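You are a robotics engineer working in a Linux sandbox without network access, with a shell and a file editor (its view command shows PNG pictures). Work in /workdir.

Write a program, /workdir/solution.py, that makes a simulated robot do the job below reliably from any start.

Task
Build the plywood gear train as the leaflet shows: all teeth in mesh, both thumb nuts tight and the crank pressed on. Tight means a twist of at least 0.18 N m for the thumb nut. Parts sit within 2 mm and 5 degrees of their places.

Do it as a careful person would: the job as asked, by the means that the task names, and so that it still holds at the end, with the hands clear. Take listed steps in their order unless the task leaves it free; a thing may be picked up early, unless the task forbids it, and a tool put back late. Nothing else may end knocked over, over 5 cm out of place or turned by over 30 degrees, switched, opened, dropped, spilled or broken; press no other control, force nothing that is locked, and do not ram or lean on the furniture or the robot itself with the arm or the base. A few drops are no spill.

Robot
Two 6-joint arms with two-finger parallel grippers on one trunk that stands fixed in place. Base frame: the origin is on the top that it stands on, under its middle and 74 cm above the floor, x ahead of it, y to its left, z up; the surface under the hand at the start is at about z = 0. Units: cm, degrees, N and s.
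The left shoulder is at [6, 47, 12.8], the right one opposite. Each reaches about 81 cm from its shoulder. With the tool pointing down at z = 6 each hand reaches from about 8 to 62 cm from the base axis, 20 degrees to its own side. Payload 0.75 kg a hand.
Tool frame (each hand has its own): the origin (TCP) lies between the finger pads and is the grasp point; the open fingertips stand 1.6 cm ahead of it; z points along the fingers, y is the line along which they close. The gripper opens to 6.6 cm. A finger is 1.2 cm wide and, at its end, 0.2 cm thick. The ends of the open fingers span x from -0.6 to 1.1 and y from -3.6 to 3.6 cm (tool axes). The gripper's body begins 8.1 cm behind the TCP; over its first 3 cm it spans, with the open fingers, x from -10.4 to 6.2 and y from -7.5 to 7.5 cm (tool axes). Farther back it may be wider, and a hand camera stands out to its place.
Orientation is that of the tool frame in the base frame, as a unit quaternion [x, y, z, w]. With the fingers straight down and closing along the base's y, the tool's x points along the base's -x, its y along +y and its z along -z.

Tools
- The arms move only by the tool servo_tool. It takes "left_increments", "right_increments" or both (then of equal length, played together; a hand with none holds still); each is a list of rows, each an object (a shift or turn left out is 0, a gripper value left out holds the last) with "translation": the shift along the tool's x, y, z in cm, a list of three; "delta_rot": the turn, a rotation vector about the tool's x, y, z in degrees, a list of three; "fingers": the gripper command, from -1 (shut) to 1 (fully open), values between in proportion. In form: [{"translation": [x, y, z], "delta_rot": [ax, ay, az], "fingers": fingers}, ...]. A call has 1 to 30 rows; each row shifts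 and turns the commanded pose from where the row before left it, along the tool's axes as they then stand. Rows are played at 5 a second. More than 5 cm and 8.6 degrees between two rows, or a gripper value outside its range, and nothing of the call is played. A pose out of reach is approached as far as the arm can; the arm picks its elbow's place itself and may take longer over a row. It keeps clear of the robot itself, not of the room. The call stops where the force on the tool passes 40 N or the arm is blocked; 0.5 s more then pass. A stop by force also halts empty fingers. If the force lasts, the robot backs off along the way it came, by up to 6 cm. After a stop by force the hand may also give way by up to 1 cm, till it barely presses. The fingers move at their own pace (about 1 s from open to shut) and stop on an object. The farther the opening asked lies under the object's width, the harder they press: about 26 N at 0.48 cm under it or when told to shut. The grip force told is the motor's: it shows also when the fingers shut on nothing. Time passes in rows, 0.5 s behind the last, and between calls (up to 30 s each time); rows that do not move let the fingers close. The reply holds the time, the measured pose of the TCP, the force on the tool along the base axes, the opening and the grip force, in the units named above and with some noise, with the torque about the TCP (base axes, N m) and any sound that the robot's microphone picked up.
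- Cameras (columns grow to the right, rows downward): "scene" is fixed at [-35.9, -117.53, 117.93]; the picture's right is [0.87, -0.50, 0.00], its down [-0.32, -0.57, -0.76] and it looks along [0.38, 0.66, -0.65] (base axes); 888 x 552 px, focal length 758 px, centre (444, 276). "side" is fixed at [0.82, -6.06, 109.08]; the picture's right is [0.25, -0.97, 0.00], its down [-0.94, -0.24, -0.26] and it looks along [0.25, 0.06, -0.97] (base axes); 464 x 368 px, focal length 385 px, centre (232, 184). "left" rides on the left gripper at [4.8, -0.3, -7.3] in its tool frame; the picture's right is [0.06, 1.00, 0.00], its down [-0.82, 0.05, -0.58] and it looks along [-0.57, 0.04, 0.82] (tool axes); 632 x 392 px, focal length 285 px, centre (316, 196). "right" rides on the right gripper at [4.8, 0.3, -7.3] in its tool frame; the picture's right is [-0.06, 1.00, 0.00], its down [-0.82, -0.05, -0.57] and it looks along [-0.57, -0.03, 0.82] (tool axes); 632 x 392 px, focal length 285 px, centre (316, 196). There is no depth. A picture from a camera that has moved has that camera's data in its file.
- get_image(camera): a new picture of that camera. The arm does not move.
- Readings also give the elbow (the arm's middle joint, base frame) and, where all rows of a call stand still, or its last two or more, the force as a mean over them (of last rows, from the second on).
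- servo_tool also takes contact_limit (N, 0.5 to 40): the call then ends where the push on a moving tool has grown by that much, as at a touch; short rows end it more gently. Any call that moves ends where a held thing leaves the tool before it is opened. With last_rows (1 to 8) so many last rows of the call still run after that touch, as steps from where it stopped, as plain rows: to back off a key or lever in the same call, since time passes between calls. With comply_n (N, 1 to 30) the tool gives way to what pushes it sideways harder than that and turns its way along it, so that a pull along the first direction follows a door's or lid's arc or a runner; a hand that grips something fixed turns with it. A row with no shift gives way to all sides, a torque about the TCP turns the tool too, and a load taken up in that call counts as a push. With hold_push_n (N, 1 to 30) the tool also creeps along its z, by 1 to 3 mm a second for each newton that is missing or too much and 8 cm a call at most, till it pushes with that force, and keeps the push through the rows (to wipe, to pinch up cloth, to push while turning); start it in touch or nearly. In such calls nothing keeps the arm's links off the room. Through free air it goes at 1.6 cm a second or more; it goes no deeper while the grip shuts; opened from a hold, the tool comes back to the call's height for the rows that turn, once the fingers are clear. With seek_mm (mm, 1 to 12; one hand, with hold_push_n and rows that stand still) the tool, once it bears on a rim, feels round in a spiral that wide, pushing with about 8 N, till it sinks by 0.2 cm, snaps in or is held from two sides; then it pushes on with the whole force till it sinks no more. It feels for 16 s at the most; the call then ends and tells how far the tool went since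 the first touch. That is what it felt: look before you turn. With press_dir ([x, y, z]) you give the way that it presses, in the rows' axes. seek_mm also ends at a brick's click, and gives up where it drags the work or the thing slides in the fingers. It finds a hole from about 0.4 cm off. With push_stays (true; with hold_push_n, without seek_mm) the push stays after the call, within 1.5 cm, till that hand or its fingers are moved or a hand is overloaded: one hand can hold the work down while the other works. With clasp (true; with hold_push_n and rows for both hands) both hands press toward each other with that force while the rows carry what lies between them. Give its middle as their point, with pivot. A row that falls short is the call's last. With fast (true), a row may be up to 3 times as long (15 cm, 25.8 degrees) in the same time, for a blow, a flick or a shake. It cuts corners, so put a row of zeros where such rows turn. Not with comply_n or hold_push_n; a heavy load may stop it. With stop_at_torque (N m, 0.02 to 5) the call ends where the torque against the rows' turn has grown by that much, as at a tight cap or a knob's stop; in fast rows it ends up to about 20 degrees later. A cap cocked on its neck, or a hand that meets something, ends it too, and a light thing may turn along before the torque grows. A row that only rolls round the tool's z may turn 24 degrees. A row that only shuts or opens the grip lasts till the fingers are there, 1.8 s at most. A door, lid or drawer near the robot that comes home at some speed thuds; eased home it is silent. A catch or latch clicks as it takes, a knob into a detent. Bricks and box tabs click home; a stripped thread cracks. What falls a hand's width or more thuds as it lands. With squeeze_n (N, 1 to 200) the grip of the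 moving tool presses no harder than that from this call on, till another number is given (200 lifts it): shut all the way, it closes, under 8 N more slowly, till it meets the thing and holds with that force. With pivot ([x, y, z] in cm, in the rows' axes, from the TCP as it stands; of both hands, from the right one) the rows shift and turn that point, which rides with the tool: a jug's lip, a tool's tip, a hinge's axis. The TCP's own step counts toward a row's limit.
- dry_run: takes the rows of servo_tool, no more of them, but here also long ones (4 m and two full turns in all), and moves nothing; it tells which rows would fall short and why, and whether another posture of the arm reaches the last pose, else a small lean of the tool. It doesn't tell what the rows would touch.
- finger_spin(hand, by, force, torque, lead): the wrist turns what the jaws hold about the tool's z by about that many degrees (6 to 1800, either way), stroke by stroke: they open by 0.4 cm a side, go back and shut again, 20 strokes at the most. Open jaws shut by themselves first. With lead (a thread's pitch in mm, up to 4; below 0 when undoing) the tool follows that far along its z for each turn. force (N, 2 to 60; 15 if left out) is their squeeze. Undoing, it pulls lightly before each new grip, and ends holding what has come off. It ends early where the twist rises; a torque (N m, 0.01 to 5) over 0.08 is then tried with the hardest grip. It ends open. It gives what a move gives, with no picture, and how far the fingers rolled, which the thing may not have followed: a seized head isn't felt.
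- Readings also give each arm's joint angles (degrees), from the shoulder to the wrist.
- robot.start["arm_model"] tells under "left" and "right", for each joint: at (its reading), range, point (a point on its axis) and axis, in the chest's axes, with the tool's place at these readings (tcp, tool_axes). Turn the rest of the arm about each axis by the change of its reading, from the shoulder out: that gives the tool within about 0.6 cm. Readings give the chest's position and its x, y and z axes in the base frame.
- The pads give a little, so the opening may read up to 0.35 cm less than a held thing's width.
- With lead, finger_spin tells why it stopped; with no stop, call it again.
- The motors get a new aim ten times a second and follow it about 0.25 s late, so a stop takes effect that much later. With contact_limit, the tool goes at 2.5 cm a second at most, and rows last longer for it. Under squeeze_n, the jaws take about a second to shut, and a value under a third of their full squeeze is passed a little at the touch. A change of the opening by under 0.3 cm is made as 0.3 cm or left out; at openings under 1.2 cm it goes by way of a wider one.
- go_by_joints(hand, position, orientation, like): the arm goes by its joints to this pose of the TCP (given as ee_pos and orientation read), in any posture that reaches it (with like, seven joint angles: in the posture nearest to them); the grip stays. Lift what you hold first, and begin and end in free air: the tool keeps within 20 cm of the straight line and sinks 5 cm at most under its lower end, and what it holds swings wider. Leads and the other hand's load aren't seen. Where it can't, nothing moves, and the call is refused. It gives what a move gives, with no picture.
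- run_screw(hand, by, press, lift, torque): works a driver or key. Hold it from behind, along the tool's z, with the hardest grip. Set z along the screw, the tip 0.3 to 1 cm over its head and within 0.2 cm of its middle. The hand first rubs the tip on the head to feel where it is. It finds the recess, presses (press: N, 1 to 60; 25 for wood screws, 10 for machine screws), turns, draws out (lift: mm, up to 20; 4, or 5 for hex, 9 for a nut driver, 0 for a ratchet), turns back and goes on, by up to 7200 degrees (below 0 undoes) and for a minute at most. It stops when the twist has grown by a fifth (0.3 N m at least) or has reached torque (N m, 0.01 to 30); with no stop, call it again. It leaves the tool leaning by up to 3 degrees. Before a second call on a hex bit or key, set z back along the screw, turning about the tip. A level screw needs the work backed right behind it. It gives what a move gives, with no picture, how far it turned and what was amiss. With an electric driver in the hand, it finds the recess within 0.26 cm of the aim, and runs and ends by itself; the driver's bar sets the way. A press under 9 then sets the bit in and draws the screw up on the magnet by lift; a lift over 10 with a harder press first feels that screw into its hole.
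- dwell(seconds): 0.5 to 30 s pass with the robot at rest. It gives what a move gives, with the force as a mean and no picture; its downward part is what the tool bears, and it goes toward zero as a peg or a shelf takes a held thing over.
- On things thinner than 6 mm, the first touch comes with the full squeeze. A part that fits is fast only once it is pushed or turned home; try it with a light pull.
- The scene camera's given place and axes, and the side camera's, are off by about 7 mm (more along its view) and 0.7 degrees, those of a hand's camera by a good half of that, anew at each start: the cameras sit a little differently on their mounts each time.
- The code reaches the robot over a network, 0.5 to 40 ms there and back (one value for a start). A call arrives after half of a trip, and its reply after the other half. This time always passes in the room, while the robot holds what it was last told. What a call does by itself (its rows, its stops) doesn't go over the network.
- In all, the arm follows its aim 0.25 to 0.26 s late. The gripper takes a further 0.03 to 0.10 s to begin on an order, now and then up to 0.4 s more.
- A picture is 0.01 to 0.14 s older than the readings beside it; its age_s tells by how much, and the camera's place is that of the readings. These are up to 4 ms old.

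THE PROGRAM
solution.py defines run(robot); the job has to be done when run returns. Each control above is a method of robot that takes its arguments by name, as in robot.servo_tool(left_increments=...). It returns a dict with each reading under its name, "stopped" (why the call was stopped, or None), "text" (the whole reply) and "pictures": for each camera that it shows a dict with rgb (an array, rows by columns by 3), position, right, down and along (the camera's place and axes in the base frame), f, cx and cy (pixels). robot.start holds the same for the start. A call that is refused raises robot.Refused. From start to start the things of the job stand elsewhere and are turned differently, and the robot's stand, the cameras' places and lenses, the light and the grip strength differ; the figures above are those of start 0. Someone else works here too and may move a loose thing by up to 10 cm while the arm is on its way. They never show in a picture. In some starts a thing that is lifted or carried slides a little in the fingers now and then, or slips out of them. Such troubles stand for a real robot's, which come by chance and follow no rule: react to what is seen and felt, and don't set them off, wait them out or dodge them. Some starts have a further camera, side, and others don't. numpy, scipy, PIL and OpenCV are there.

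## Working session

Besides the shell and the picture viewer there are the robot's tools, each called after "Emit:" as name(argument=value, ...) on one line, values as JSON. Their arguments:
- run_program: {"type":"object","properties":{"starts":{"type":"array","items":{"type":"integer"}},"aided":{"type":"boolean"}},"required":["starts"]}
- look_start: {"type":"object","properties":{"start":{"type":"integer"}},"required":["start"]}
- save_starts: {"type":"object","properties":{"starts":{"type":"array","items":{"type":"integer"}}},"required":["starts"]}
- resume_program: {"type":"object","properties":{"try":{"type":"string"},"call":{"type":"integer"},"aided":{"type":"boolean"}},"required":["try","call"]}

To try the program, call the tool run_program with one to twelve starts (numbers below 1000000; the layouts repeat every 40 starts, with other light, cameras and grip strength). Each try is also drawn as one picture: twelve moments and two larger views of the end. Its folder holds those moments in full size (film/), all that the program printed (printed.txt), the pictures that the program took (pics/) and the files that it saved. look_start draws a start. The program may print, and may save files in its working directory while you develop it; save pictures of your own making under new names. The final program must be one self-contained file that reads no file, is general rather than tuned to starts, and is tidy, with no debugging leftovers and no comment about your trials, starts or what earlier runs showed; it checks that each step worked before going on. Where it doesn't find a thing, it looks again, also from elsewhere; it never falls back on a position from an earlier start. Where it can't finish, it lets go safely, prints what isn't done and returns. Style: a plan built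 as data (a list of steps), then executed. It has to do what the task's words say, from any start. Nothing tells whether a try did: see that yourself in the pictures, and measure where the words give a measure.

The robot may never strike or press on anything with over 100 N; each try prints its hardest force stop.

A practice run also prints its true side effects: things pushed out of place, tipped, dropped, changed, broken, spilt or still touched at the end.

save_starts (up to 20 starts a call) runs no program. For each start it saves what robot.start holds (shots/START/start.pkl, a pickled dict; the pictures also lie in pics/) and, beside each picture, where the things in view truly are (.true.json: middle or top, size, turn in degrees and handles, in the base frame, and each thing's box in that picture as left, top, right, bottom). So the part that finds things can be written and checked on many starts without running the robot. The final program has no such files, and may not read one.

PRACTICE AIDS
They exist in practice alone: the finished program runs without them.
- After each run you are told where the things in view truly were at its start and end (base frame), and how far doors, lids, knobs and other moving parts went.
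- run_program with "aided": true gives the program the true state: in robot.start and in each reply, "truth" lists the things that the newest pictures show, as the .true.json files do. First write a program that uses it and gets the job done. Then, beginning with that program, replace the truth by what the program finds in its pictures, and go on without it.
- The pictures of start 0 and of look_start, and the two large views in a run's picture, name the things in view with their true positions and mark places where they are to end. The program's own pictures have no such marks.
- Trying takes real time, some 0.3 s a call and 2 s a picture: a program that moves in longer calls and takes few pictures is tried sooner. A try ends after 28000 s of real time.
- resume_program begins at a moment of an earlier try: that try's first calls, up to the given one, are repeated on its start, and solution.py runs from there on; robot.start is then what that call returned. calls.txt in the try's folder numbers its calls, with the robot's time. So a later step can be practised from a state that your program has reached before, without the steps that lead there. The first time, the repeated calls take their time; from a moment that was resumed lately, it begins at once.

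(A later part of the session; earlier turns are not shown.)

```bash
    marks: list        # (colour, point); the first is the middle of the patch by which it is found
    patch: float       # area of that patch, cm2
    width: float       # between the pads
    grip: tuple        # lowest and highest height at which the pads hold it
    period: float = 0  # turn after which it looks the same; 0 if it is round
    yaws: tuple = tuple(range(0, 360, 15))  # ways the hand may face, in its frame
    rests: tuple = (UPRIGHT,)               # ways it may lie on a level top

    @property
    def radius(self):
        return max(solid.radius + length(solid.pose[:2, 3]) for solid in self.body)

    @property
    def height(self):
        return max(solid.span[1] for solid in self.body)


def on_its_side(radius, roll=0):
    return frame((0, 0, radius), turn(X, 90) @ turn(Z, roll))


KINDS = {kind.name: kind for kind in (
    Kind("short spacer", tube(1.1, 0.416, "brown"), [("brown", (0, 0, 0.6))], 3.2, 2.0, (0.25, 1.1)),
    Kind("tall spacer", tube(2.2, 0.416, "brown"), [("brown", (0, 0, 1.1))], 4.2, 2.0, (0.7, 2.2)),
    Kind("pillar", tube(4.1, 0.33, "black"), [("black", (0, 0, 2.0))], 6.0, 2.0, (1.6, 3.2)),
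    Kind("yellow gear", double_gear("yellow"), [("yellow", (0, 0, 0.9))], 42, 4.7, (0.85, 1.8), 36,
         tuple(range(0, 360, 36))),
    Kind("green gear", double_gear("green"), [("green", (0, 0, 0.9))], 42, 4.7, (0.85, 1.8), 36,
         tuple(range(0, 360, 36))),
    Kind("red gear", [wheel(18, (0, 0.6), "red", "red"), rod(1.0, 0.6, 1.8, EITHER, bore=0.415, top=BRIGHTER)],
         [("red", (0, 0, 0.7))], 38, 2.0, (0.85, 1.8), 20),
    Kind("blue gear", [wheel(14, (0, 0.6), "blue", "blue"), rod(1.0, 0.6, 3.05, EITHER),
                       Lathe([(0.61, 3.05), (0.61, 3.97), (0.43, 4.3)], "wood")],
         [("blue", (0, 0, 0.7))], 22, 2.0, (1.3, 2.8), 360 / 14),
    Kind("bridge", bridge_body(), [("green", (0, -0.5, 0.6)), ("yellow", (0.65, 5.5, 0.6)), ("red", (0.65, -6.1, 0.6)),
                                   ("bridge", (0, 9, 0.6)), ("bridge", (0, -9, 0.6))], 2.0, 2.4, (-0.35, 0.6), 360,
         (90, 270), (frame((0, 0, 1.4)),)),
    Kind("thumb nut", [Prism(1.4 * radial(np.radians(np.arange(0, 360, 30)))[:, :2], (0.1, 1.3), "yellow", "yellow",
                             bores=[(0, 0, 0.32)], spacing=0.17, crease=BRIGHTER)],
         [("yellow", (0, 0, 0.8))], 6.0, 2.7, (0.3, 1.3), 30, tuple(range(15, 360, 30))),
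    Kind("crank", crank_body(), [("orange", (0, 0, 0.6)), ("wood", (2.7, 0, 2.3)), ("wood", (2.7, 0, 1.7))],
         3.5, 2.4, (0.2, 1.2), 360, (0, 180), (on_its_side(1.2, -8), on_its_side(1.2, 188), UPRIGHT)),
)}


@dataclass(eq=False)
class Part:
    kind: Kind
    pose: np.ndarray
    trust: float = 0.0

    @property
    def solids(self):
        return placed(self.kind.body, self.pose)

    @property
    def upright(self):
        return self.pose[2, 2] > 0.9
E
cat > p3_arm.py <<'E'
from p2_kit import *

# ---------------------------------------------------------------- the arms

UPPER_ARM, FOREARM, HAND = 30.59, 30.0, 20.0
FULL_OPENING = 6.6
JOINT_LAG = np.radians([0.24, 0.6, 0.55, 0.15, 0.17, 0.3])  # by which friction holds each joint back
FINGERTIP = np.array([0.28, 0, 1.62])
FINGER_EDGES = (((0.77, 0.22, 1.62), (1.35, 1.39, -1.2), (1, 1, 1), 12),
                ((-0.2, -0.01, 1.62), (-1.75, 0.42, -2.7), (0, -1, 0), 16),
                ((0.77, 0, 1.62), (-0.2, -0.01, 1.62), (0, -1, 0), 6))
FINGER_HULLS = ([(0.77, 0, 1.62), (0.77, 0.22, 1.62), (-0.2, 0, 1.62), (2.0, 2.7, -4.3), (-2.6, 0.65, -5),
                 (-2, 6, -4.3), (2.0, 0.5, -4.3)],
                [(2.9, 0.5, -4.6), (2.9, 3.2, -4.6), (-2.6, 0.65, -5), (-2, 9, -5)])
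FIXTURES = [(rod(radius, 0, height, None), frame((x, y, 0))) for x, y, radius, height in (
    (0, 0, 4.6, 8), (0, 0, 3, 90), (6, 47, 10, 2), (6, -47, 10, 2), (6, 47, 6, 14), (6, -47, 6, 14))]


def on_fingers(points, opening):
    """Points given from one pad's plane, for each of the two fingers."""
    return [(np.array(points, float) + (0, opening / 2, 0)) * (1, side, 1) for side in (1, -1)]


def hand_points(opening):
    """Points on the outside of the hand, with room to spare round its body."""
    finger = [(0.28 + x * (0.5 + 0.33 * back), y * (0.25 + 0.45 * back), 1.62 - back)
              for back in (0, 0.8, 1.7, 2.7, 3.8, 5, 6.3) for x in (-1, 0, 1) for y in (0, 1)]
    rail = [(x, y, -7.2) for x in (-3.5, 0, 3.5) for y in np.linspace(-8, 8, 9)]
    housings = [(x, y, z) for x in (-11, -8.5, -6, 5, 6.8) for y in (-3.5, -1.2, 1.2, 3.5) for z in (-7.4, -11.5)]
    return np.vstack([*on_fingers(finger, opening), rail, housings])


def camera_pose(picture):
    axes = np.array([picture["right"], picture["down"], picture["along"]]).T
    return frame(picture["position"], Rotation.from_matrix(axes).as_matrix())


class Posture:
    """How an arm stands, elbow up, to hold its tool at a pose."""

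    def __init__(self, shoulder, pose):
        tip, pointing = pose[:3, 3], pose[:3, 2]
        wrist = tip - HAND * pointing
        line = wrist - shoulder
        self.span, self.radius = length(line), length(line[:2])
        side = unit(cross(Z, line))
        cosine = (UPPER_ARM ** 2 + self.span ** 2 - FOREARM ** 2) / (2 * UPPER_ARM * self.span)
        elbow = shoulder + UPPER_ARM * rot(-side * np.arccos(min(cosine, 0.999))) @ unit(line)
        forearm = unit(wrist - elbow)
        hinge = unit(cross(forearm, pointing))
        axes = np.array([Z, side, side, forearm, hinge, pointing])
        pivots = np.array([shoulder, shoulder, elbow, wrist, wrist, wrist])
        self.jacobian = np.vstack([cross(axes, tip - pivots).T, axes.T])
        self.wrist_axes = np.array([cross(hinge, pointing), hinge, pointing]).T
        self.bend, self.twist = angle_between(forearm, pointing), angle_between(hinge, side)
        self.roll = heading(self.wrist_axes.T @ pose[:3, 0])

    @property
    def possible(self):
        return (17 < self.span < 58.4 and self.radius > 10 and 22 < self.bend < 120
                and self.twist < 70 and abs(self.roll) < 155)


class Misreading:
    """Learns how far a hand truly lies from its reading: a Gaussian process over what its camera has told."""

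    FIXED = np.r_[[0.4] * 3, np.radians([3] * 3), [0.4] * 3, np.radians(1)]
    LOCAL = np.r_[[0.2] * 3, np.radians([0.6] * 3)]
    NOISE = np.r_[[0.02] * 3, np.radians([0.08, 0.08, 0.3])]

    def __init__(self, shoulder):
        self.shoulder, self.samples = shoulder, []

    def describe(self, pose):
        """What errors fixed in the wrist and in the room do at a pose, and where the pose lies among others."""
        posture, basis = Posture(self.shoulder, pose), np.zeros((6, 10))
        basis[:3, :3] = basis[3:, 3:6] = posture.wrist_axes
        basis[:3, 6:9], basis[:, 9] = np.eye(3), np.r_[cross(Z, pose[:3, 3] - 30 * X), Z]
        return basis * self.FIXED, np.r_[pose[:3, 3] / 25, pose[:3, 2] / 0.6, posture.roll / 200]

    def kernel(self, some, others):
        (bases, spots), (other_bases, other_spots) = (map(np.array, zip(*items)) for items in (some, others))
        near = np.exp(-0.5 * np.sum((spots[:, None] - other_spots) ** 2, 2))
        return np.vstack(bases) @ np.vstack(other_bases).T + np.kron(near, np.diag(self.LOCAL ** 2))

    def learn(self, reading, true, covariance):
        noise = 2 * covariance + np.diag(self.NOISE ** 2)
        self.samples = self.samples[-60:] + [(self.describe(reading), difference(true, reading), noise)]
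        self.known, errors, noises = zip(*self.samples)
        spread = self.kernel(self.known, self.known) + block_diag(*noises)
        self.weights = np.linalg.solve(spread, np.concatenate(errors))

    def at(self, pose):
        return self.kernel([self.describe(pose)], self.known) @ self.weights if self.samples else np.zeros(6)


class Arm:
    """One arm with its hand and camera. Poses are true ones unless they are called readings."""

    def __init__(self, robot, side):
        self.robot, self.side, self.sign = robot, side, 1 if side == "left" else -1
        self.shoulder = np.array([6, 47 * self.sign, 12.8])
        self.misreading, self.lag = Misreading(self.shoulder), np.zeros(6)
        self.note(robot.start)
        self.mount = inv(self.reading) @ camera_pose(robot.start["pictures"][side])
        self.white = np.ones(3)
        self.held, self.hold = None, None  # the part in the hand, and its pose in the tool's frame

    def note(self, reply):
        side = self.side
        self.reading = frame(reply[side + "_ee_pos"], Rotation.from_quat(reply[side + "_orientation"]).as_matrix())
        self.opening, self.force = reply[side + "_width"], np.array(reply[side + "_contact_force"])
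        return reply

    @property
    def pose(self):
        return self.true_pose(self.reading)

    def true_pose(self, reading):
        return nudged(reading, self.misreading.at(reading))

    def reading_for(self, pose):
        return nudged(pose, -self.misreading.at(nudged(pose, -self.misreading.at(pose))))

    def polar(self, pose):
        """A pose as bearing and distance from the shoulder, height, lean and roll."""
        offset = pose[:3, 3] - self.shoulder
        axes = turn(Z, -heading(offset)) @ pose[:3, :3] @ DOWN
        lean = unit(cross(Z, axes[:, 2])) * np.radians(angle_between(Z, axes[:, 2]))
        return np.r_[heading(offset), length(offset[:2]), offset[2], lean[:2], heading(rot(-lean) @ axes[:, 0])]

    def from_polar(self, values):
        bearing, distance, height, lean_x, lean_y, roll = values
        facing = turn(Z, bearing)
        axes = facing @ rot((lean_x, lean_y, 0)) @ turn(Z, roll) @ DOWN
        return frame(self.shoulder + facing @ (distance, 0, height), axes)

    def route(self, start, goal, step=3.6):
        """The poses on the way from start to goal, swinging about the shoulder, a row apart."""
        a, b = self.polar(start), self.polar(goal)
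        change = np.abs(b - a)
        way = length([np.radians(change[0]) * max(a[1], b[1]), change[1], change[2]])
        turning = length([abs(b[0] + b[5] - a[0] - a[5]), np.degrees(length(change[3:5]))])
        count = int(max(way / step, turning / 6.6, change[0] / 6.6)) + 1
        return [self.from_polar(values) for values in np.linspace(a, b, count + 1)[1:]]

    def play(self, rows, **options):
        return self.note(self.robot.servo_tool(**{self.side + "_increments": rows}, **options))

    def follow(self, readings, opening=None, **options):
        """Leads the reading along poses, aiming ahead of each by what friction holds the joints back."""
        last, rows = self.reading, []
        aim = nudged(last, Posture(self.shoulder, last).jacobian @ self.lag)
        for reading in readings:
            jacobian = Posture(self.shoulder, reading).jacobian
            motion = np.linalg.solve(jacobian, difference(reading, last))
            self.lag = np.where(np.abs(motion) > 0.001, JOINT_LAG * np.sign(motion), self.lag)
            step = inv(aim) @ nudged(reading, jacobian @ self.lag)
            rows.append({"translation": step[:3, 3].tolist(), "delta_rot": np.degrees(rotvec(step[:3, :3])).tolist()})
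            aim, last = aim @ step, reading
        if opening is not None:
            rows[0].update(finger_row(opening))
        for first in range(0, len(rows), 30):
            reply = self.play(rows[first:first + 30], **options)
            if reply["stopped"]:
                break
        return reply

    def move(self, *poses, step=3.6, **options):
        """Goes through poses and comes to rest at the last."""
        readings = [self.reading]
        for pose in poses:
            readings += self.route(readings[-1], self.reading_for(pose), step)
        easing = readings[-1:] if apart(*readings[-2:])[0] > 1.2 else []
        return self.follow(readings[1:] + easing, **options)

    def shift(self, vector, step=1.5, **options):
        count = int(length(vector) / step) + 1
        return self.follow([shifted(self.reading, way) for way in np.linspace(0, vector, count + 1)[1:]], **options)

    def settle(self, pose, near, within=1.0, tries=6):
        """Corrects the hand's pose till it is so many cm and degrees from the one given."""
        for _ in range(tries):
            distance, angle = apart(pose, self.pose)
            if distance < near and angle < within:
                break
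            self.move(pose)

    def set_fingers(self, opening, **options):
        return self.play([finger_row(opening)], **options)

    def photograph(self):
        picture = self.robot.get_image(camera=self.side)["pictures"][self.side]
        return Shot(picture, self.reading, self.opening)

    def view_of(self, shot):
        tool = self.true_pose(shot.reading)
        view = View(shot.picture, self.white, tool @ self.mount)
        for hull in FINGER_HULLS:
            for points in on_fingers(hull, shot.opening):
                view.cover(carry(tool, points))
        return view

    def calibrate(self, shots):
        """Takes the camera's white from the table top, and its place on the hand from the fingers' edges."""
        table = np.array([[(x, y, 0) for x in range(8, 50)] for y in range(-40, 40)], float)
        greys = []
        for view in map(self.view_of, shots):
            pixels = view.pixels(table)
            greys.append(view.colours(pixels)[view.shows(pixels)])
        self.white = self.white * np.median(np.vstack(greys), axis=0)
        at_camera, fits = frame(self.mount[:3, 3]), []
        for shot in shots:
            lines = [(start, end, np.multiply(out, (1, side, 1)), count) for *ends, out, count in FINGER_EDGES
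                     for (start, end), side in zip(on_fingers(ends, shot.opening), (1, -1))]
            fits.append(Fit(View(shot.picture, self.white, self.mount), [([Lines(lines, "black")], inv(at_camera), False)],
                            at_camera, [0.5, 0.5, 0.5, 0.25, 0.25, 0.25], (40, 22, 10, 4, 3)))
        best = max(fit.support for fit in fits)
        if best < 0.6:
            raise Trouble(f"the {self.side} camera does not show its fingers")
        step = np.median([difference(fit.pose, at_camera) for fit in fits if fit.support > best - 0.1], axis=0)
        self.mount = at_camera @ inv(nudged(at_camera, step)) @ self.mount


@dataclass
class Shot:
    picture: dict
    reading: np.ndarray
    opening: float


def finger_row(opening):
    return {"fingers": float(np.clip(2 * opening / FULL_OPENING - 1, -1, 1))}
E
sed -i 's/^from scipy.spatial.transform import Rotation/from scipy.linalg import block_diag\nfrom scipy.spatial.transform import Rotation/' p0_geometry.py
cat > p9_survey_test.py <<'E'
from p3_arm import *
STOPS = [(42, 20, 0, 8), (29, 22, 0, 0), (16, 22, 0, 0), (8, 24, 0, -12), (28, 36, -80, -10), (28, 20, -80, 0), (24, 8, -80, 0)]
def run(robot):
    for side in ('left','right'):
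        arm=Arm(robot,side)
        if side=='left':
            o=Arm(robot,'right'); o.move(frame((28,-47,22),attitude(0)))
        else: arm=o
        for x,y,yaw,tilt in STOPS:
            goal=frame((x,y*arm.sign,26),attitude(yaw*arm.sign,tilt))
            r=arm.move(goal); print(side,Posture(arm.shoulder,goal).possible,r['stopped'],np.round(difference(arm.reading,goal)*[1,1,1,57,57,57],2))
            arm.photograph()
        arm.move(frame((28,47*arm.sign,22),attitude(0)))
E
cat > hooks.py <<'E'


# DEV hooks
import pickle as _pickle, time as _time
_plain_run = run
class _Logged:
    def __init__(s, robot):
        s.r, s.start, s.Refused, s.log = robot, robot.start, robot.Refused, [('start', {}, _strip(robot.start))]
    def __getattr__(s, name):
        def call(**kw):
            try: reply = getattr(s.r, name)(**kw)
            except s.r.Refused as e:
                s.log.append((name, kw, {'refused': str(e)})); raise
            s.log.append((name, kw, _strip(reply))); return reply
        return call
def _strip(reply):
    return {k: ({c: {a: b for a, b in p.items() if a != 'rgb'} for c, p in v.items()} if k == 'pictures' else v) for k, v in reply.items()}
def run(robot):
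    global _ROBOT
    np.set_printoptions(precision=2, suppress=True, linewidth=200)
    _ROBOT = _Logged(robot)
    try: _plain_run(_ROBOT)
    finally: _pickle.dump(_ROBOT.log, open('log.pkl', 'wb'))
E
cat > build.py <<'E'
import sys,re
args=sys.argv[1:]; final='final' in args
files=[a for a in args if a.endswith('.py')]
import glob,os
os.chdir('/workdir/src')
base=sorted(f for f in glob.glob('p[0-8]_*.py'))
out=[]
for f in base+files+([] if final else ['hooks.py']):
    t=open(f).read()
    t=re.sub(r'^from p\d_\w+ import \*\n\n?','',t,flags=re.M)
    if final: t=''.join(l for l in t.splitlines(True) if '# DEV' not in l)
    out.append(t.strip('\n'))
open('/workdir/solution.py','w').write('\n\n\n'.join(out)+'\n')
print(sum(t.count('\n') for t in out),'lines')
E
python build.py p9_survey_test.py; cd ..; python -c "import solution"; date
```

```text
824 lines
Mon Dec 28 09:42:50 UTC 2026
```

Emit:
run_program(starts=[0,1,2,3,4,5,6,7,8,9,10,11])

```text
start 0: the program ran to its end; ended at 38 s after 31 calls; force stops 0; side effects: none; picture: runs/007_start0/film.png
truly, at the start (base frame, cm): short spacer middle [28.4, 14.0, 0.6], turned 21.0 degrees; tall spacer middle [28.4, 27.4, 1.1], turned -133.0 degrees; black pillar middle [21.4, -11.8, 2.1], turned -52.0 degrees; black pillar middle [16.8, -8.5, 2.1], turned -48.0 degrees; blue gear middle [23.8, 39.9, 2.2], turned 75.0 degrees; yellow gear middle [16.9, 4.9, 0.9], turned 123.0 degrees; green gear middle [38.7, 23.9, 0.9], turned 99.0 degrees; red gear middle [5.0, -28.8, 0.9], turned 130.0 degrees; gear bridge middle [48.7, 4.6, 1.7], turned -86.0 degrees; thumb nut middle [54.5, -24.2, 0.7], turned 37.0 degrees; thumb nut middle [35.1, -27.7, 0.7], turned -39.0 degrees; orange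 crank middle [47.6, -31.4, 1.0], turned -18.0 degrees; bridge rest middle [48.7, 4.6, 0.7], turned -86.0 degrees; leaflet middle [67.6, 3.1, 13.3], turned -92.0 degrees
truly, at the end (base frame, cm): short spacer middle [28.4, 14.0, 0.6], turned 21.0 degrees; tall spacer middle [28.4, 27.4, 1.1], turned -133.0 degrees; black pillar middle [21.4, -11.8, 2.1], turned -52.0 degrees; black pillar middle [16.8, -8.5, 2.1], turned -48.0 degrees; blue gear middle [23.8, 39.9, 2.2], turned 75.0 degrees; yellow gear middle [16.9, 4.9, 0.9], turned 123.0 degrees; green gear middle [38.7, 23.9, 0.9], turned 99.0 degrees; red gear middle [5.0, -28.8, 0.9], turned 130.0 degrees; gear bridge middle [48.7, 4.6, 1.7], turned -86.0 degrees; thumb nut middle [54.5, -24.2, 0.7], turned 37.0 degrees; thumb nut middle [35.1, -27.7, 0.7], turned -39.0 degrees; orange crank middle [47.6, -31.4, 1.0], turned -18.0 degrees
left True None [ 0.15  0.02 -0.13 -0.36  0.43  0.2 ]
left True None [-0.34  0.24  0.1   0.11 -0.34  0.11]
left True None [-0.02 -0.22 -0.18  0.23 -0.34 -0.11]
left True None [ 0.15  0.04  0.02 -0.26 -0.52 -0.32]
left True None [-0.19  0.13 -0.16 -0.01  1.21  0.29]
left True None [ 0.13 -0.06 -0.18  0.45 -0.53 -0.18]
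left True None [-0.01 -0.17  0.15  0.19 -0.31  0.14]
right True None [-0.07 -0.1  -0.17 -1.14  0.32  0.03]
right True None [ 0.11 -0.05 -0.44  0.   -0.57  0.  ]
right True None [-0.23 -0.14  0.38  0.34 -0.46 -0.23]
right True None [-0.06 -0.21  0.16  0.1  -0.52 -0.13]
right True None [ 0.41  0.42 -0.39 -0.23  1.2   0.29]
right True None [-0.13  0.19  0.27 -0.1  -0.23 -0.14]
right True None [-0.02 -0.05 -0.33 -0.42 -0.21  0.18]

start 1: the program ran to its end; ended at 37 s after 31 calls; force stops 0; side effects: none; picture: runs/007_start1/film.png
truly, at the start (base frame, cm): short spacer middle [20.9, 10.5, 0.6], turned 145.0 degrees; tall spacer middle [31.6, 35.8, 1.1], turned -173.0 degrees; black pillar middle [41.6, -38.2, 2.1], turned 44.0 degrees; black pillar middle [35.1, -38.2, 2.1], turned 46.0 degrees; blue gear middle [38.6, 32.8, 2.2], turned -124.0 degrees; yellow gear middle [45.4, 49.6, 0.9], turned 146.0 degrees; green gear middle [20.3, 33.6, 0.9], turned -23.0 degrees; red gear middle [28.7, -24.9, 0.9], turned 48.0 degrees; gear bridge middle [47.1, 11.7, 1.7], turned -67.0 degrees; thumb nut middle [37.3, -22.4, 0.7], turned 175.0 degrees; thumb nut middle [19.0, -42.2, 0.7], turned 152.0 degrees; orange crank middle [46.1, -6.6, 1.0], turned 116.0 degrees; bridge rest middle [47.1, 11.7, 0.7], turned -67.0 degrees; leaflet middle [65.7, -2.1, 13.3], turned -92.0 degrees
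truly, at the end (base frame, cm): short spacer middle [20.9, 10.5, 0.6], turned 145.0 degrees; tall spacer middle [31.6, 35.8, 1.1], turned -173.0 degrees; black pillar middle [41.6, -38.2, 2.1], turned 44.0 degrees; black pillar middle [35.1, -38.2, 2.1], turned 46.0 degrees; blue gear middle [38.6, 32.8, 2.2], turned -124.0 degrees; yellow gear middle [45.4, 49.6, 0.9], turned 146.0 degrees; green gear middle [20.3, 33.6, 0.9], turned -23.0 degrees; red gear middle [28.7, -24.9, 0.9], turned 48.0 degrees; gear bridge middle [47.1, 11.7, 1.7], turned -67.0 degrees; thumb nut middle [37.3, -22.4, 0.7], turned 175.0 degrees; thumb nut middle [19.0, -42.2, 0.7], turned 152.0 degrees; orange crank middle [46.1, -6.6, 1.0], turned 116.0 degrees
left True None [ 0.2   0.34 -0.42 -0.22  0.54 -0.13]
left True None [-0.29 -0.06  0.18  0.   -0.46  0.23]
left True None [ 0.11 -0.01  0.08  0.23 -0.46  0.  ]
left True None [-0.04  0.01  0.03 -0.47 -0.41 -0.07]
left True None [-0.06 -0.42 -0.34  0.09  1.02 -0.22]
left True None [ 0.06  0.07  0.08  0.19 -0.31  0.14]
left True None [-0.11 -0.07 -0.02  0.57 -0.03 -0.1 ]
right True None [ 0.25  0.3  -0.4  -0.91  0.32 -0.06]
right True None [-0.02 -0.24  0.05  0.23 -0.34 -0.11]
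right True None [-0.29 -0.15 -0.14 -0.11 -0.34  0.46]
right True None [ 0.26 -0.07  0.04  0.07 -0.63 -0.47]
right True None [-0.03  0.34 -0.36  0.08  1.02  0.3 ]
right True None [ 0.13  0.03 -0.14 -0.1  -0.23 -0.23]
right True None [-0.33  0.21  0.11 -0.32  0.03  0.18]

start 2: the program ran to its end; ended at 39 s after 31 calls; force stops 0; side effects: none; picture: runs/007_start2/film.png
truly, at the start (base frame, cm): short spacer middle [15.0, 23.2, 0.6], turned 61.0 degrees; tall spacer middle [43.5, 34.7, 1.1], turned -82.0 degrees; black pillar middle [24.1, -22.5, 2.1], turned -50.0 degrees; black pillar middle [15.8, -11.5, 2.1], turned -135.0 degrees; blue gear middle [15.1, 11.9, 2.2], turned -146.0 degrees; yellow gear middle [59.9, 20.7, 0.9], turned -77.0 degrees; green gear middle [28.4, 41.7, 0.9], turned 93.0 degrees; red gear middle [28.1, -44.8, 0.9], turned -82.0 degrees; gear bridge middle [46.1, 8.4, 1.7], turned -81.0 degrees; thumb nut middle [24.9, -17.9, 0.7], turned 101.0 degrees; thumb nut middle [32.8, -26.4, 0.7], turned -147.0 degrees; orange crank middle [50.6, -19.9, 1.0], turned -9.0 degrees; bridge rest middle [46.1, 8.4, 0.7], turned -81.0 degrees; leaflet middle [66.8, -8.4, 13.3], turned -89.0 degrees
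truly, at the end (base frame, cm): short spacer middle [15.0, 23.2, 0.6], turned 61.0 degrees; tall spacer middle [43.5, 34.7, 1.1], turned -82.0 degrees; black pillar middle [24.1, -22.5, 2.1], turned -50.0 degrees; black pillar middle [15.8, -11.5, 2.1], turned -135.0 degrees; blue gear middle [15.1, 11.9, 2.2], turned -146.0 degrees; yellow gear middle [59.9, 20.7, 0.9], turned -77.0 degrees; green gear middle [28.4, 41.7, 0.9], turned 93.0 degrees; red gear middle [28.1, -44.8, 0.9], turned -82.0 degrees; gear bridge middle [46.1, 8.4, 1.7], turned -81.0 degrees; thumb nut middle [24.9, -17.9, 0.7], turned 101.0 degrees; thumb nut middle [32.8, -26.4, 0.7], turned -147.0 degrees; orange crank middle [50.6, -19.9, 1.0], turned -9.0 degrees
left True None [ 0.14 -0.24 -0.19  0.34  0.54  0.02]
left True None [-0.4   0.11  0.29  0.   -0.46  0.11]
left True None [ 0.15  0.41 -0.33 -0.11 -0.46  0.  ]
left True None [ 0.11 -0.09  0.4  -0.13 -0.41 -0.1 ]
left True None [ 0.17 -0.35 -0.63 -0.07  0.98  0.11]
left True None [ 0.05  0.28 -0.09  0.25 -0.06 -0.02]
left True None [-0.07 -0.06 -0.09  0.35 -0.29 -0.34]
right True None [ 0.13  0.05 -0.55 -0.92  0.54  0.05]
right True None [-0.15 -0.06  0.02  0.34 -0.57 -0.11]
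right True None [ 0.07 -0.17 -0.06 -0.11 -0.34  0.  ]
right True None [ 0.03 -0.25  0.18  0.04 -0.63  0.34]
right True None [ 0.06  0.48 -0.4  -0.01  1.05 -0.27]
right True None [ 0.07 -0.28 -0.15 -0.39  0.12  0.18]
right True None [-0.51  0.09  0.2  -0.26 -0.22  0.18]

start 3: the program ran to its end; ended at 38 s after 31 calls; force stops 0; side effects: none; picture: runs/007_start3/film.png
truly, at the start (base frame, cm): short spacer middle [51.5, 18.3, 0.6], turned 33.0 degrees; tall spacer middle [12.1, 33.5, 1.1], turned 9.0 degrees; black pillar middle [46.1, -26.0, 2.1], turned -99.0 degrees; black pillar middle [39.6, -18.5, 2.1], turned -87.0 degrees; blue gear middle [18.3, 12.6, 2.2], turned -30.0 degrees; yellow gear middle [35.7, 20.6, 0.9], turned 138.0 degrees; green gear middle [21.1, 26.2, 0.9], turned -10.0 degrees; red gear middle [10.0, -27.6, 0.9], turned -17.0 degrees; gear bridge middle [47.0, -8.2, 1.7], turned -106.0 degrees; thumb nut middle [30.4, -18.6, 0.7], turned 77.0 degrees; thumb nut middle [12.9, -10.3, 0.7], turned -158.0 degrees; orange crank middle [22.8, -10.7, 1.0], turned 82.0 degrees; bridge rest middle [47.0, -8.2, 0.7], turned -106.0 degrees; leaflet middle [65.6, 5.8, 13.3], turned -90.0 degrees
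truly, at the end (base frame, cm): short spacer middle [51.5, 18.3, 0.6], turned 33.0 degrees; tall spacer middle [12.1, 33.5, 1.1], turned 9.0 degrees; black pillar middle [46.1, -26.0, 2.1], turned -99.0 degrees; black pillar middle [39.6, -18.5, 2.1], turned -87.0 degrees; blue gear middle [18.3, 12.6, 2.2], turned -30.0 degrees; yellow gear middle [35.7, 20.6, 0.9], turned 138.0 degrees; green gear middle [21.1, 26.2, 0.9], turned -10.0 degrees; red gear middle [10.0, -27.6, 0.9], turned -17.0 degrees; gear bridge middle [47.0, -8.2, 1.7], turned -106.0 degrees; thumb nut middle [30.4, -18.6, 0.7], turned 77.0 degrees; thumb nut middle [12.9, -10.3, 0.7], turned -158.0 degrees; orange crank middle [22.8, -10.7, 1.0], turned 82.0 degrees
left True None [ 0.02 -0.17 -0.1  -0.02  0.43  0.23]
left True None [-0.19  0.34 -0.17  0.   -0.23 -0.23]
left True None [-0.03 -0.11 -0.09 -0.11 -0.34  0.  ]
left True None [ 0.17  0.    0.2  -0.24 -0.63 -0.09]
left True None [-0.05  0.03 -0.24 -0.08  1.14  0.12]
left True None [ 0.01 -0.1  -0.15  0.58 -0.19 -0.02]
left True None [ 0.1  -0.15 -0.05  0.36 -0.45 -0.18]
right True None [ 0.25 -0.01 -0.78 -0.67  0.43 -0.28]
right True None [-0.26 -0.27  0.22  0.11 -0.23  0.23]
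right True None [ 0.02 -0.03 -0.06 -0.11 -0.34 -0.23]
right True None [-0.03  0.03  0.12 -0.01 -0.63 -0.11]
right True None [ 0.25  0.31 -0.43  0.32  1.07  0.21]
right True None [ 0.06  0.05 -0.01 -0.41 -0.05  0.02]
right True None [-0.5  -0.06 -0.12 -0.26 -0.22  0.1 ]

start 4: the program ran to its end; ended at 38 s after 31 calls; force stops 0; side effects: none; picture: runs/007_start4/film.png
truly, at the start (base frame, cm): short spacer middle [14.7, 2.7, 0.6], turned 139.0 degrees; tall spacer middle [11.4, 18.1, 1.1], turned 50.0 degrees; black pillar middle [26.3, -8.9, 2.1], turned 82.0 degrees; black pillar middle [4.1, -27.5, 2.1], turned 56.0 degrees; blue gear middle [47.6, 28.6, 2.2], turned 51.0 degrees; yellow gear middle [38.4, 44.1, 0.9], turned 145.0 degrees; green gear middle [4.6, 26.7, 0.9], turned -104.0 degrees; red gear middle [44.1, -14.7, 0.9], turned 127.0 degrees; gear bridge middle [41.6, 5.5, 1.7], turned -94.0 degrees; thumb nut middle [22.9, -16.7, 0.7], turned -26.0 degrees; thumb nut middle [28.7, -35.3, 0.7], turned -142.0 degrees; orange crank middle [13.4, -3.5, 1.0], turned 158.0 degrees; bridge rest middle [41.6, 5.5, 0.7], turned -94.0 degrees; leaflet middle [65.0, 3.4, 13.3], turned -87.0 degrees
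truly, at the end (base frame, cm): short spacer middle [14.7, 2.7, 0.6], turned 139.0 degrees; tall spacer middle [11.4, 18.1, 1.1], turned 50.0 degrees; black pillar middle [26.3, -8.9, 2.1], turned 82.0 degrees; black pillar middle [4.1, -27.5, 2.1], turned 56.0 degrees; blue gear middle [47.6, 28.6, 2.2], turned 51.0 degrees; yellow gear middle [38.4, 44.1, 0.9], turned 145.0 degrees; green gear middle [4.6, 26.7, 0.9], turned -104.0 degrees; red gear middle [44.1, -14.7, 0.9], turned 127.0 degrees; gear bridge middle [41.6, 5.5, 1.7], turned -94.0 degrees; thumb nut middle [22.9, -16.7, 0.7], turned -26.0 degrees; thumb nut middle [28.7, -35.3, 0.7], turned -142.0 degrees; orange crank middle [13.4, -3.5, 1.0], turned 158.0 degrees
left True None [ 0.11  0.21 -0.49 -0.02  0.77  0.23]
left True None [-0.1  -0.19  0.12 -0.34 -0.46 -0.23]
left True None [-0.14  0.13  0.11  0.34 -0.46  0.  ]
left True None [ 0.06  0.25 -0.05 -0.11 -0.52  0.01]
left True None [-0.01 -0.36 -0.36 -0.31  0.9  -0.15]
left True None [ 0.02 -0.04 -0.01  0.42 -0.21 -0.02]
left True None [0.14 0.14 0.1  0.22 0.26 0.14]
right True None [ 0.24  0.27 -0.53 -0.93  0.89  0.16]
right True None [-0.09 -0.34  0.03  0.   -0.46  0.11]
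right True None [ 0.03  0.12  0.13  0.34 -0.46 -0.34]
right True None [ 0.06 -0.1   0.15 -0.08 -0.29  0.35]
right True None [-0.15  0.18 -0.63  0.32  1.03 -0.19]
right True None [ 0.1   0.    0.18 -0.52 -0.44  0.02]
right True None [-0.1   0.01 -0.5  -0.67 -0.26  0.02]

start 5: the program ran to its end; ended at 37 s after 31 calls; force stops 0; side effects: none; picture: runs/007_start5/film.png
truly, at the start (base frame, cm): short spacer middle [46.6, 13.5, 0.6], turned -169.0 degrees; tall spacer middle [12.8, 30.4, 1.1], turned 173.0 degrees; black pillar middle [17.7, -30.1, 2.1], turned -162.0 degrees; black pillar middle [17.4, -19.5, 2.1], turned -112.0 degrees; blue gear middle [42.8, 24.4, 2.2], turned -4.0 degrees; yellow gear middle [14.3, 15.8, 0.9], turned -160.0 degrees; green gear middle [24.3, 28.8, 0.9], turned -116.0 degrees; red gear middle [11.8, -3.1, 0.9], turned 175.0 degrees; gear bridge middle [42.1, -12.0, 1.7], turned -112.0 degrees; thumb nut middle [36.0, -33.3, 0.7], turned 169.0 degrees; thumb nut middle [46.1, -27.6, 0.7], turned 173.0 degrees; orange crank middle [27.5, -26.4, 1.0], turned 153.0 degrees; bridge rest middle [42.1, -12.0, 0.7], turned -112.0 degrees; leaflet middle [62.2, -8.0, 13.3], turned -86.0 degrees
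truly, at the end (base frame, cm): short spacer middle [46.6, 13.5, 0.6], turned -169.0 degrees; tall spacer middle [12.8, 30.4, 1.1], turned 173.0 degrees; black pillar middle [17.7, -30.1, 2.1], turned -162.0 degrees; black pillar middle [17.4, -19.5, 2.1], turned -112.0 degrees; blue gear middle [42.8, 24.4, 2.2], turned -4.0 degrees; yellow gear middle [14.3, 15.8, 0.9], turned -160.0 degrees; green gear middle [24.3, 28.8, 0.9], turned -116.0 degrees; red gear middle [11.8, -3.1, 0.9], turned 175.0 degrees; gear bridge middle [42.1, -12.0, 1.7], turned -112.0 degrees; thumb nut middle [36.0, -33.3, 0.7], turned 169.0 degrees; thumb nut middle [46.1, -27.6, 0.7], turned 173.0 degrees; orange crank middle [27.5, -26.4, 1.0], turned 153.0 degrees; bridge rest middle [42.1, -12.0, 0.7], turned -112.0 degrees
left True None [ 0.09  0.14 -0.15 -0.13  0.43  0.22]
left True None [-0.35  0.04 -0.01  0.11 -0.23 -0.34]
left True None [ 0.14  0.07 -0.13 -0.23 -0.57  0.11]
left True None [-0.02  0.1   0.1  -0.01 -0.29 -0.11]
left True None [ 0.01 -0.26 -0.19 -0.07  0.97  0.18]
left True None [-0.02 -0.1  -0.09  0.26 -0.22 -0.18]
left True None [-0.04  0.1  -0.21  0.42 -0.21 -0.02]
right True None [-0.07  0.14 -0.34 -1.02  0.43 -0.19]
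right True None [ 0.23 -0.28 -0.05  0.11 -0.46 -0.11]
right True None [-0.11 -0.09  0.05  0.11 -0.46  0.34]
right True None [-0.05  0.14 -0.13  0.19 -0.29 -0.36]
right True None [ 0.    0.02 -0.13 -0.09  1.01  0.06]
right True None [ 0.15  0.21 -0.09 -0.35 -0.29  0.02]
right True None [-0.19  0.05  0.08 -0.32  0.03  0.34]

start 6: the program ran to its end; ended at 38 s after 31 calls; force stops 0; side effects: none; picture: runs/007_start6/film.png
truly, at the start (base frame, cm): short spacer middle [34.8, 36.3, 0.6], turned 158.0 degrees; tall spacer middle [16.3, 7.4, 1.1], turned -163.0 degrees; black pillar middle [49.2, -14.2, 2.1], turned 46.0 degrees; black pillar middle [18.2, -40.4, 2.1], turned -100.0 degrees; blue gear middle [16.3, 34.5, 2.2], turned -133.0 degrees; yellow gear middle [32.0, 47.8, 0.9], turned 170.0 degrees; green gear middle [36.4, 27.2, 0.9], turned 6.0 degrees; red gear middle [27.3, -29.9, 0.9], turned -150.0 degrees; gear bridge middle [45.0, 7.0, 1.7], turned -96.0 degrees; thumb nut middle [44.5, -28.3, 0.7], turned 41.0 degrees; thumb nut middle [18.3, 2.7, 0.7], turned 74.0 degrees; orange crank middle [9.1, -10.7, 1.0], turned -105.0 degrees; bridge rest middle [45.0, 7.0, 0.7], turned -96.0 degrees; leaflet middle [68.6, 8.2, 13.3], turned -96.0 degrees
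truly, at the end (base frame, cm): short spacer middle [34.8, 36.3, 0.6], turned 158.0 degrees; tall spacer middle [16.3, 7.4, 1.1], turned -163.0 degrees; black pillar middle [49.2, -14.2, 2.1], turned 46.0 degrees; black pillar middle [18.2, -40.4, 2.1], turned -100.0 degrees; blue gear middle [16.3, 34.5, 2.2], turned -133.0 degrees; yellow gear middle [32.0, 47.8, 0.9], turned 170.0 degrees; green gear middle [36.4, 27.2, 0.9], turned 6.0 degrees; red gear middle [27.3, -29.9, 0.9], turned -150.0 degrees; gear bridge middle [45.0, 7.0, 1.7], turned -96.0 degrees; thumb nut middle [44.5, -28.3, 0.7], turned 41.0 degrees; thumb nut middle [18.3, 2.7, 0.7], turned 74.0 degrees; orange crank middle [9.1, -10.7, 1.0], turned -105.0 degrees
left True None [ 0.02  0.05 -0.24 -0.24  0.32  0.1 ]
left True None [-0.02  0.1  -0.02  0.46 -0.23 -0.11]
left True None [-0.11  0.18  0.15 -0.23 -0.46 -0.11]
left True None [ 0.13 -0.1  -0.04  0.24 -0.29  0.09]
left True None [-0.08 -0.17 -0.21 -0.63  0.86  0.02]
left True None [ 0.05 -0.19 -0.1   0.58 -0.19  0.14]
left True None [-0.15 -0.01 -0.12  0.09 -0.07  0.14]
right True None [ 0.42 -0.12 -0.49 -0.56  0.66 -0.15]
right True None [-0.12 -0.26  0.15 -0.11 -0.46 -0.11]
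right True None [ 0.16 -0.07  0.    0.11 -0.46  0.11]
right True None [-0.09  0.03 -0.05  0.04 -0.52  0.34]
right True None [-0.14  0.2  -0.51  0.06  0.81 -0.16]
right True None [ 0.19  0.03  0.11 -0.16  0.01 -0.3 ]
right True None [-0.09  0.15  0.04 -0.41 -0.05  0.18]

start 7: the program ran to its end; ended at 38 s after 31 calls; force stops 0; side effects: none; picture: runs/007_start7/film.png
truly, at the start (base frame, cm): short spacer middle [44.6, 17.3, 0.6], turned -83.0 degrees; tall spacer middle [33.8, 30.7, 1.1], turned -144.0 degrees; black pillar middle [29.7, -19.6, 2.1], turned -45.0 degrees; black pillar middle [45.5, 2.1, 2.1], turned -99.0 degrees; blue gear middle [46.2, 45.6, 2.2], turned 8.0 degrees; yellow gear middle [25.1, 36.8, 0.9], turned -107.0 degrees; green gear middle [1.1, 30.9, 0.9], turned 81.0 degrees; red gear middle [49.5, -14.8, 0.9], turned -23.0 degrees; gear bridge middle [39.2, 9.2, 1.7], turned -96.0 degrees; thumb nut middle [11.8, -35.7, 0.7], turned -114.0 degrees; thumb nut middle [30.6, -33.0, 0.7], turned -44.0 degrees; orange crank middle [14.3, -26.1, 1.0], turned 31.0 degrees; bridge rest middle [39.2, 9.2, 0.7], turned -96.0 degrees; leaflet middle [61.5, 17.7, 13.3], turned -93.0 degrees
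truly, at the end (base frame, cm): short spacer middle [44.6, 17.3, 0.6], turned -83.0 degrees; tall spacer middle [33.8, 30.7, 1.1], turned -144.0 degrees; black pillar middle [29.7, -19.6, 2.1], turned -45.0 degrees; black pillar middle [45.5, 2.1, 2.1], turned -99.0 degrees; blue gear middle [46.2, 45.6, 2.2], turned 8.0 degrees; yellow gear middle [25.1, 36.8, 0.9], turned -107.0 degrees; green gear middle [1.1, 30.9, 0.9], turned 81.0 degrees; red gear middle [49.5, -14.8, 0.9], turned -23.0 degrees; gear bridge middle [39.2, 9.2, 1.7], turned -96.0 degrees; thumb nut middle [11.8, -35.7, 0.7], turned -114.0 degrees; thumb nut middle [30.6, -33.0, 0.7], turned -44.0 degrees; orange crank middle [14.3, -26.1, 1.0], turned 31.0 degrees; bridge rest middle [39.2, 9.2, 0.7], turned -96.0 degrees
left True None [ 0.12  0.05 -0.26  0.24  0.43 -0.21]
left True None [-0.13  0.06  0.13 -0.11 -0.46  0.11]
left True None [-0.08  0.15 -0.12  0.11 -0.34  0.  ]
left True None [ 0.01 -0.21  0.   -0.02 -0.41 -0.23]
left True None [-0.05  0.01 -0.11 -0.22  0.94  0.43]
left True None [ 0.02 -0.07 -0.11  0.5  -0.12 -0.34]
left True None [-0.14 -0.15 -0.02  0.25 -0.06 -0.18]
right True None [ 0.4   0.08 -0.36 -0.9   0.54 -0.18]
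right True None [ 0.12 -0.36  0.09  0.23 -0.34 -0.23]
right True None [-0.42 -0.18 -0.16  0.34 -0.68  0.34]
right True None [ 0.12  0.1   0.08 -0.13 -0.41 -0.1 ]
right True None [ 0.1   0.11 -0.24 -0.11  0.69  0.17]
right True None [-0.05  0.2   0.01 -0.39  0.12 -0.14]
right True None [-0.09 -0.03 -0.3  -0.32  0.03  0.18]

start 8: the program ran to its end; ended at 39 s after 31 calls; force stops 0; side effects: none; picture: runs/007_start8/film.png
truly, at the start (base frame, cm): short spacer middle [13.0, 0.6, 0.6], turned 52.0 degrees; tall spacer middle [39.4, 19.8, 1.1], turned -117.0 degrees; black pillar middle [18.9, -32.0, 2.1], turned -133.0 degrees; black pillar middle [16.4, 5.6, 2.1], turned 81.0 degrees; blue gear middle [28.7, 29.6, 2.2], turned 33.0 degrees; yellow gear middle [9.5, 16.5, 0.9], turned 44.0 degrees; green gear middle [27.5, 43.8, 0.9], turned -134.0 degrees; red gear middle [34.9, -20.3, 0.9], turned -108.0 degrees; gear bridge middle [41.0, -0.8, 1.7], turned -95.0 degrees; thumb nut middle [22.4, -12.2, 0.7], turned 128.0 degrees; thumb nut middle [4.0, -31.6, 0.7], turned 52.0 degrees; orange crank middle [33.2, -10.6, 1.0], turned -70.0 degrees; bridge rest middle [41.0, -0.8, 0.7], turned -95.0 degrees; leaflet middle [62.6, 21.8, 13.3], turned -101.0 degrees
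truly, at the end (base frame, cm): short spacer middle [13.0, 0.6, 0.6], turned 52.0 degrees; tall spacer middle [39.4, 19.8, 1.1], turned -117.0 degrees; black pillar middle [18.9, -32.0, 2.1], turned -133.0 degrees; black pillar middle [16.4, 5.6, 2.1], turned 81.0 degrees; blue gear middle [28.7, 29.6, 2.2], turned 33.0 degrees; yellow gear middle [9.5, 16.5, 0.9], turned 44.0 degrees; green gear middle [27.5, 43.8, 0.9], turned -134.0 degrees; red gear middle [34.9, -20.3, 0.9], turned -108.0 degrees; gear bridge middle [41.0, -0.8, 1.7], turned -95.0 degrees; thumb nut middle [22.4, -12.2, 0.7], turned 128.0 degrees; thumb nut middle [4.0, -31.6, 0.7], turned 52.0 degrees; orange crank middle [33.2, -10.6, 1.0], turned -70.0 degrees; leaflet middle [62.6, 21.8, 13.3], turned -101.0 degrees
left True None [ 0.05 -0.09 -0.34  0.8   0.32 -0.06]
left True None [ 0.    0.2   0.15 -0.23 -0.46  0.11]
left True None [-0.07  0.08  0.02 -0.23 -0.34 -0.11]
left True None [ 0.1   0.02 -0.06  0.26 -0.52  0.32]
left True None [-0.02 -0.3  -0.36 -0.34  1.25 -0.44]
left True None [ 0.02 -0.02 -0.18  0.28 -0.38  0.3 ]
left True None [-0.15 -0.02 -0.13  0.66 -0.1  -0.18]
right True None [ 0.3   0.03 -0.39 -0.93  0.43  0.28]
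right True None [-0.07 -0.09  0.08  0.34 -0.23 -0.68]
right True None [-0.12 -0.15 -0.01  0.   -0.46  0.  ]
right True None [-0.01 -0.06 -0.09  0.26 -0.63  0.32]
right True None [ 0.18  0.13 -0.16  0.23  0.97 -0.11]
right True None [-0.06  0.07 -0.26 -0.57 -0.03  0.02]
right True None [-0.1   0.03 -0.01 -0.5  -0.12  0.18]

start 9: the program ran to its end; ended at 37 s after 31 calls; force stops 0; side effects: none; picture: runs/007_start9/film.png
truly, at the start (base frame, cm): short spacer middle [10.6, 0.7, 0.6], turned -27.0 degrees; tall spacer middle [13.1, 15.4, 1.1], turned -39.0 degrees; black pillar middle [6.0, -12.2, 2.1], turned 164.0 degrees; black pillar middle [32.9, -38.9, 2.1], turned 70.0 degrees; blue gear middle [22.5, 21.7, 2.2], turned -120.0 degrees; yellow gear middle [33.9, 18.7, 0.9], turned 174.0 degrees; green gear middle [39.7, 34.0, 0.9], turned -83.0 degrees; red gear middle [27.9, -26.6, 0.9], turned -6.0 degrees; gear bridge middle [38.7, -2.3, 1.7], turned -94.0 degrees; thumb nut middle [2.6, -19.1, 0.7], turned 4.0 degrees; thumb nut middle [10.3, -14.5, 0.7], turned -84.0 degrees; orange crank middle [38.0, -30.1, 1.0], turned -85.0 degrees; bridge rest middle [38.7, -2.3, 0.7], turned -94.0 degrees; leaflet middle [57.8, -4.4, 13.3], turned -85.0 degrees
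truly, at the end (base frame, cm): short spacer middle [10.6, 0.7, 0.6], turned -27.0 degrees; tall spacer middle [13.1, 15.4, 1.1], turned -39.0 degrees; black pillar middle [6.0, -12.2, 2.1], turned 164.0 degrees; black pillar middle [32.9, -38.9, 2.1], turned 70.0 degrees; blue gear middle [22.5, 21.7, 2.2], turned -120.0 degrees; yellow gear middle [33.9, 18.7, 0.9], turned 174.0 degrees; green gear middle [39.7, 34.0, 0.9], turned -83.0 degrees; red gear middle [27.9, -26.6, 0.9], turned -6.0 degrees; gear bridge middle [38.7, -2.3, 1.7], turned -94.0 degrees; thumb nut middle [2.6, -19.1, 0.7], turned 4.0 degrees; thumb nut middle [10.3, -14.5, 0.7], turned -84.0 degrees; orange crank middle [38.0, -30.1, 1.0], turned -85.0 degrees
left True None [ 0.13  0.15 -0.28 -0.24  1.    0.21]
left True None [-0.2   0.08  0.03 -0.34 -0.68 -0.23]
left True None [ 0.05  0.17  0.21  0.   -0.57 -0.11]
left True None [ 0.    0.14 -0.14  0.24 -0.41  0.09]
left True None [-0.13 -0.31 -0.42 -0.1   1.32 -0.11]
left True None [ 0.02 -0.07 -0.03  0.26 -0.22 -0.02]
left True None [ 0.06 -0.1  -0.04  0.2  -0.47 -0.02]
right True None [ 0.15  0.08 -0.28 -1.06  0.43  0.38]
right True None [-0.19 -0.11 -0.06  0.11 -0.46 -0.34]
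right True None [ 0.06  0.07  0.01  0.23 -0.34  0.  ]
right True None [ 0.24 -0.15 -0.12  0.01 -0.63  0.11]
right True None [-0.1   0.13 -0.32  0.1   1.33  0.19]
right True None [ 0.18 -0.09  0.19 -0.45 -0.53 -0.14]
right True None [-0.14  0.01 -0.02 -0.35 -0.29 -0.14]

start 10: the program ran to its end; ended at 37 s after 31 calls; force stops 0; side effects: none; picture: runs/007_start10/film.png
truly, at the start (base frame, cm): short spacer middle [25.5, 23.0, 0.6], turned 90.0 degrees; tall spacer middle [28.6, 16.9, 1.1], turned -103.0 degrees; black pillar middle [21.3, -14.0, 2.1], turned 1.0 degrees; black pillar middle [12.8, -9.6, 2.1], turned 146.0 degrees; blue gear middle [28.7, 40.1, 2.2], turned -73.0 degrees; yellow gear middle [35.4, 29.9, 0.9], turned 2.0 degrees; green gear middle [43.6, 18.2, 0.9], turned -3.0 degrees; red gear middle [26.9, -30.1, 0.9], turned -30.0 degrees; gear bridge middle [47.5, -10.4, 1.7], turned -82.0 degrees; thumb nut middle [38.5, -45.6, 0.7], turned 93.0 degrees; thumb nut middle [43.2, -37.8, 0.7], turned -165.0 degrees; orange crank middle [6.3, -22.6, 1.0], turned 161.0 degrees; bridge rest middle [47.5, -10.4, 0.7], turned -82.0 degrees; leaflet middle [67.3, 6.1, 13.3], turned -95.0 degrees
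truly, at the end (base frame, cm): short spacer middle [25.5, 23.0, 0.6], turned 90.0 degrees; tall spacer middle [28.6, 16.9, 1.1], turned -103.0 degrees; black pillar middle [21.3, -14.0, 2.1], turned 1.0 degrees; black pillar middle [12.8, -9.6, 2.1], turned 146.0 degrees; blue gear middle [28.7, 40.1, 2.2], turned -73.0 degrees; yellow gear middle [35.4, 29.9, 0.9], turned 2.0 degrees; green gear middle [43.6, 18.2, 0.9], turned -3.0 degrees; red gear middle [26.9, -30.1, 0.9], turned -30.0 degrees; gear bridge middle [47.5, -10.4, 1.7], turned -82.0 degrees; thumb nut middle [38.5, -45.6, 0.7], turned 93.0 degrees; thumb nut middle [43.2, -37.8, 0.7], turned -165.0 degrees; orange crank middle [6.3, -22.6, 1.0], turned 161.0 degrees
left True None [ 0.09  0.08 -0.56 -0.13  0.66  0.22]
left True None [-0.07  0.18  0.37 -0.23 -0.46  0.23]
left True None [-0.08  0.36  0.11  0.11 -0.68 -0.34]
left True None [-0.03  0.08  0.08  0.1  -0.29 -0.13]
left True None [-0.01 -0.3  -0.61 -0.22  0.81  0.01]
left True None [-0.06 -0.01  0.28  0.25 -0.06 -0.02]
left True None [-0.07 -0.23 -0.2   0.34 -0.13 -0.02]
right True None [ 0.53  0.04 -0.58 -0.89  0.43 -0.4 ]
right True None [-0.01 -0.16 -0.11  0.11 -0.11  0.23]
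right True None [-0.34  0.07  0.26  0.   -0.46 -0.23]
right True None [ 0.2  -0.16 -0.04  0.25 -0.52  0.2 ]
right True None [ 0.13  0.2  -0.17  0.38  0.8  -0.01]
right True None [ 0.01 -0.21 -0.13 -0.5  -0.12  0.02]
right True None [-0.34  0.05 -0.02 -0.58 -0.19  0.1 ]

start 11: the program ran to its end; ended at 39 s after 31 calls; force stops 0; side effects: none; picture: runs/007_start11/film.png
truly, at the start (base frame, cm): short spacer middle [30.4, 33.6, 0.6], turned 136.0 degrees; tall spacer middle [46.1, 25.5, 1.1], turned 20.0 degrees; black pillar middle [51.9, -18.5, 2.1], turned -48.0 degrees; black pillar middle [39.3, -34.8, 2.1], turned -67.0 degrees; blue gear middle [21.5, 44.5, 2.2], turned 55.0 degrees; yellow gear middle [13.6, 17.5, 0.9], turned 170.0 degrees; green gear middle [41.3, 38.1, 0.9], turned 84.0 degrees; red gear middle [29.5, -22.4, 0.9], turned -93.0 degrees; gear bridge middle [43.7, -6.9, 1.7], turned -108.0 degrees; thumb nut middle [9.3, -2.4, 0.7], turned -145.0 degrees; thumb nut middle [15.2, -28.5, 0.7], turned -1.0 degrees; orange crank middle [30.1, -31.0, 1.0], turned 9.0 degrees; bridge rest middle [43.7, -6.9, 0.7], turned -108.0 degrees; leaflet middle [66.0, -5.0, 13.3], turned -89.0 degrees
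truly, at the end (base frame, cm): short spacer middle [30.4, 33.6, 0.6], turned 136.0 degrees; tall spacer middle [46.1, 25.5, 1.1], turned 20.0 degrees; black pillar middle [51.9, -18.5, 2.1], turned -48.0 degrees; black pillar middle [39.3, -34.8, 2.1], turned -67.0 degrees; blue gear middle [21.5, 44.5, 2.2], turned 55.0 degrees; yellow gear middle [13.6, 17.5, 0.9], turned 170.0 degrees; green gear middle [41.3, 38.1, 0.9], turned 84.0 degrees; red gear middle [29.5, -22.4, 0.9], turned -93.0 degrees; gear bridge middle [43.7, -6.9, 1.7], turned -108.0 degrees; thumb nut middle [9.3, -2.4, 0.7], turned -145.0 degrees; thumb nut middle [15.2, -28.5, 0.7], turned -1.0 degrees; orange crank middle [30.1, -31.0, 1.0], turned 9.0 degrees
left True None [ 0.27  0.03 -0.41 -0.13  0.43  0.22]
left True None [-0.39  0.04  0.17  0.   -0.34 -0.34]
left True None [ 0.12 -0.02  0.32  0.23 -0.34  0.46]
left True None [ 0.12  0.14 -0.18  0.1  -0.41 -0.13]
left True None [-0.15 -0.24 -0.61 -0.48  1.06 -0.29]
left True None [ 0.24  0.   -0.1   0.51 -0.28 -0.02]
left True None [-0.24 -0.1   0.16  0.25 -0.06 -0.18]
right True None [ 0.17  0.12 -0.32 -0.68  0.77 -0.05]
right True None [ 0.   -0.06 -0.09  0.11 -0.57  0.  ]
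right True None [-0.21 -0.16  0.07 -0.23 -0.23 -0.11]
right True None [ 0.19 -0.16 -0.18  0.23 -0.52 -0.02]
right True None [-0.07  0.24 -0.25  0.07  1.01  0.21]
right True None [ 0.47  0.06  0.16 -0.19 -0.31 -0.3 ]
right True None [-0.81 -0.06 -0.51 -0.35 -0.29  0.18]
```

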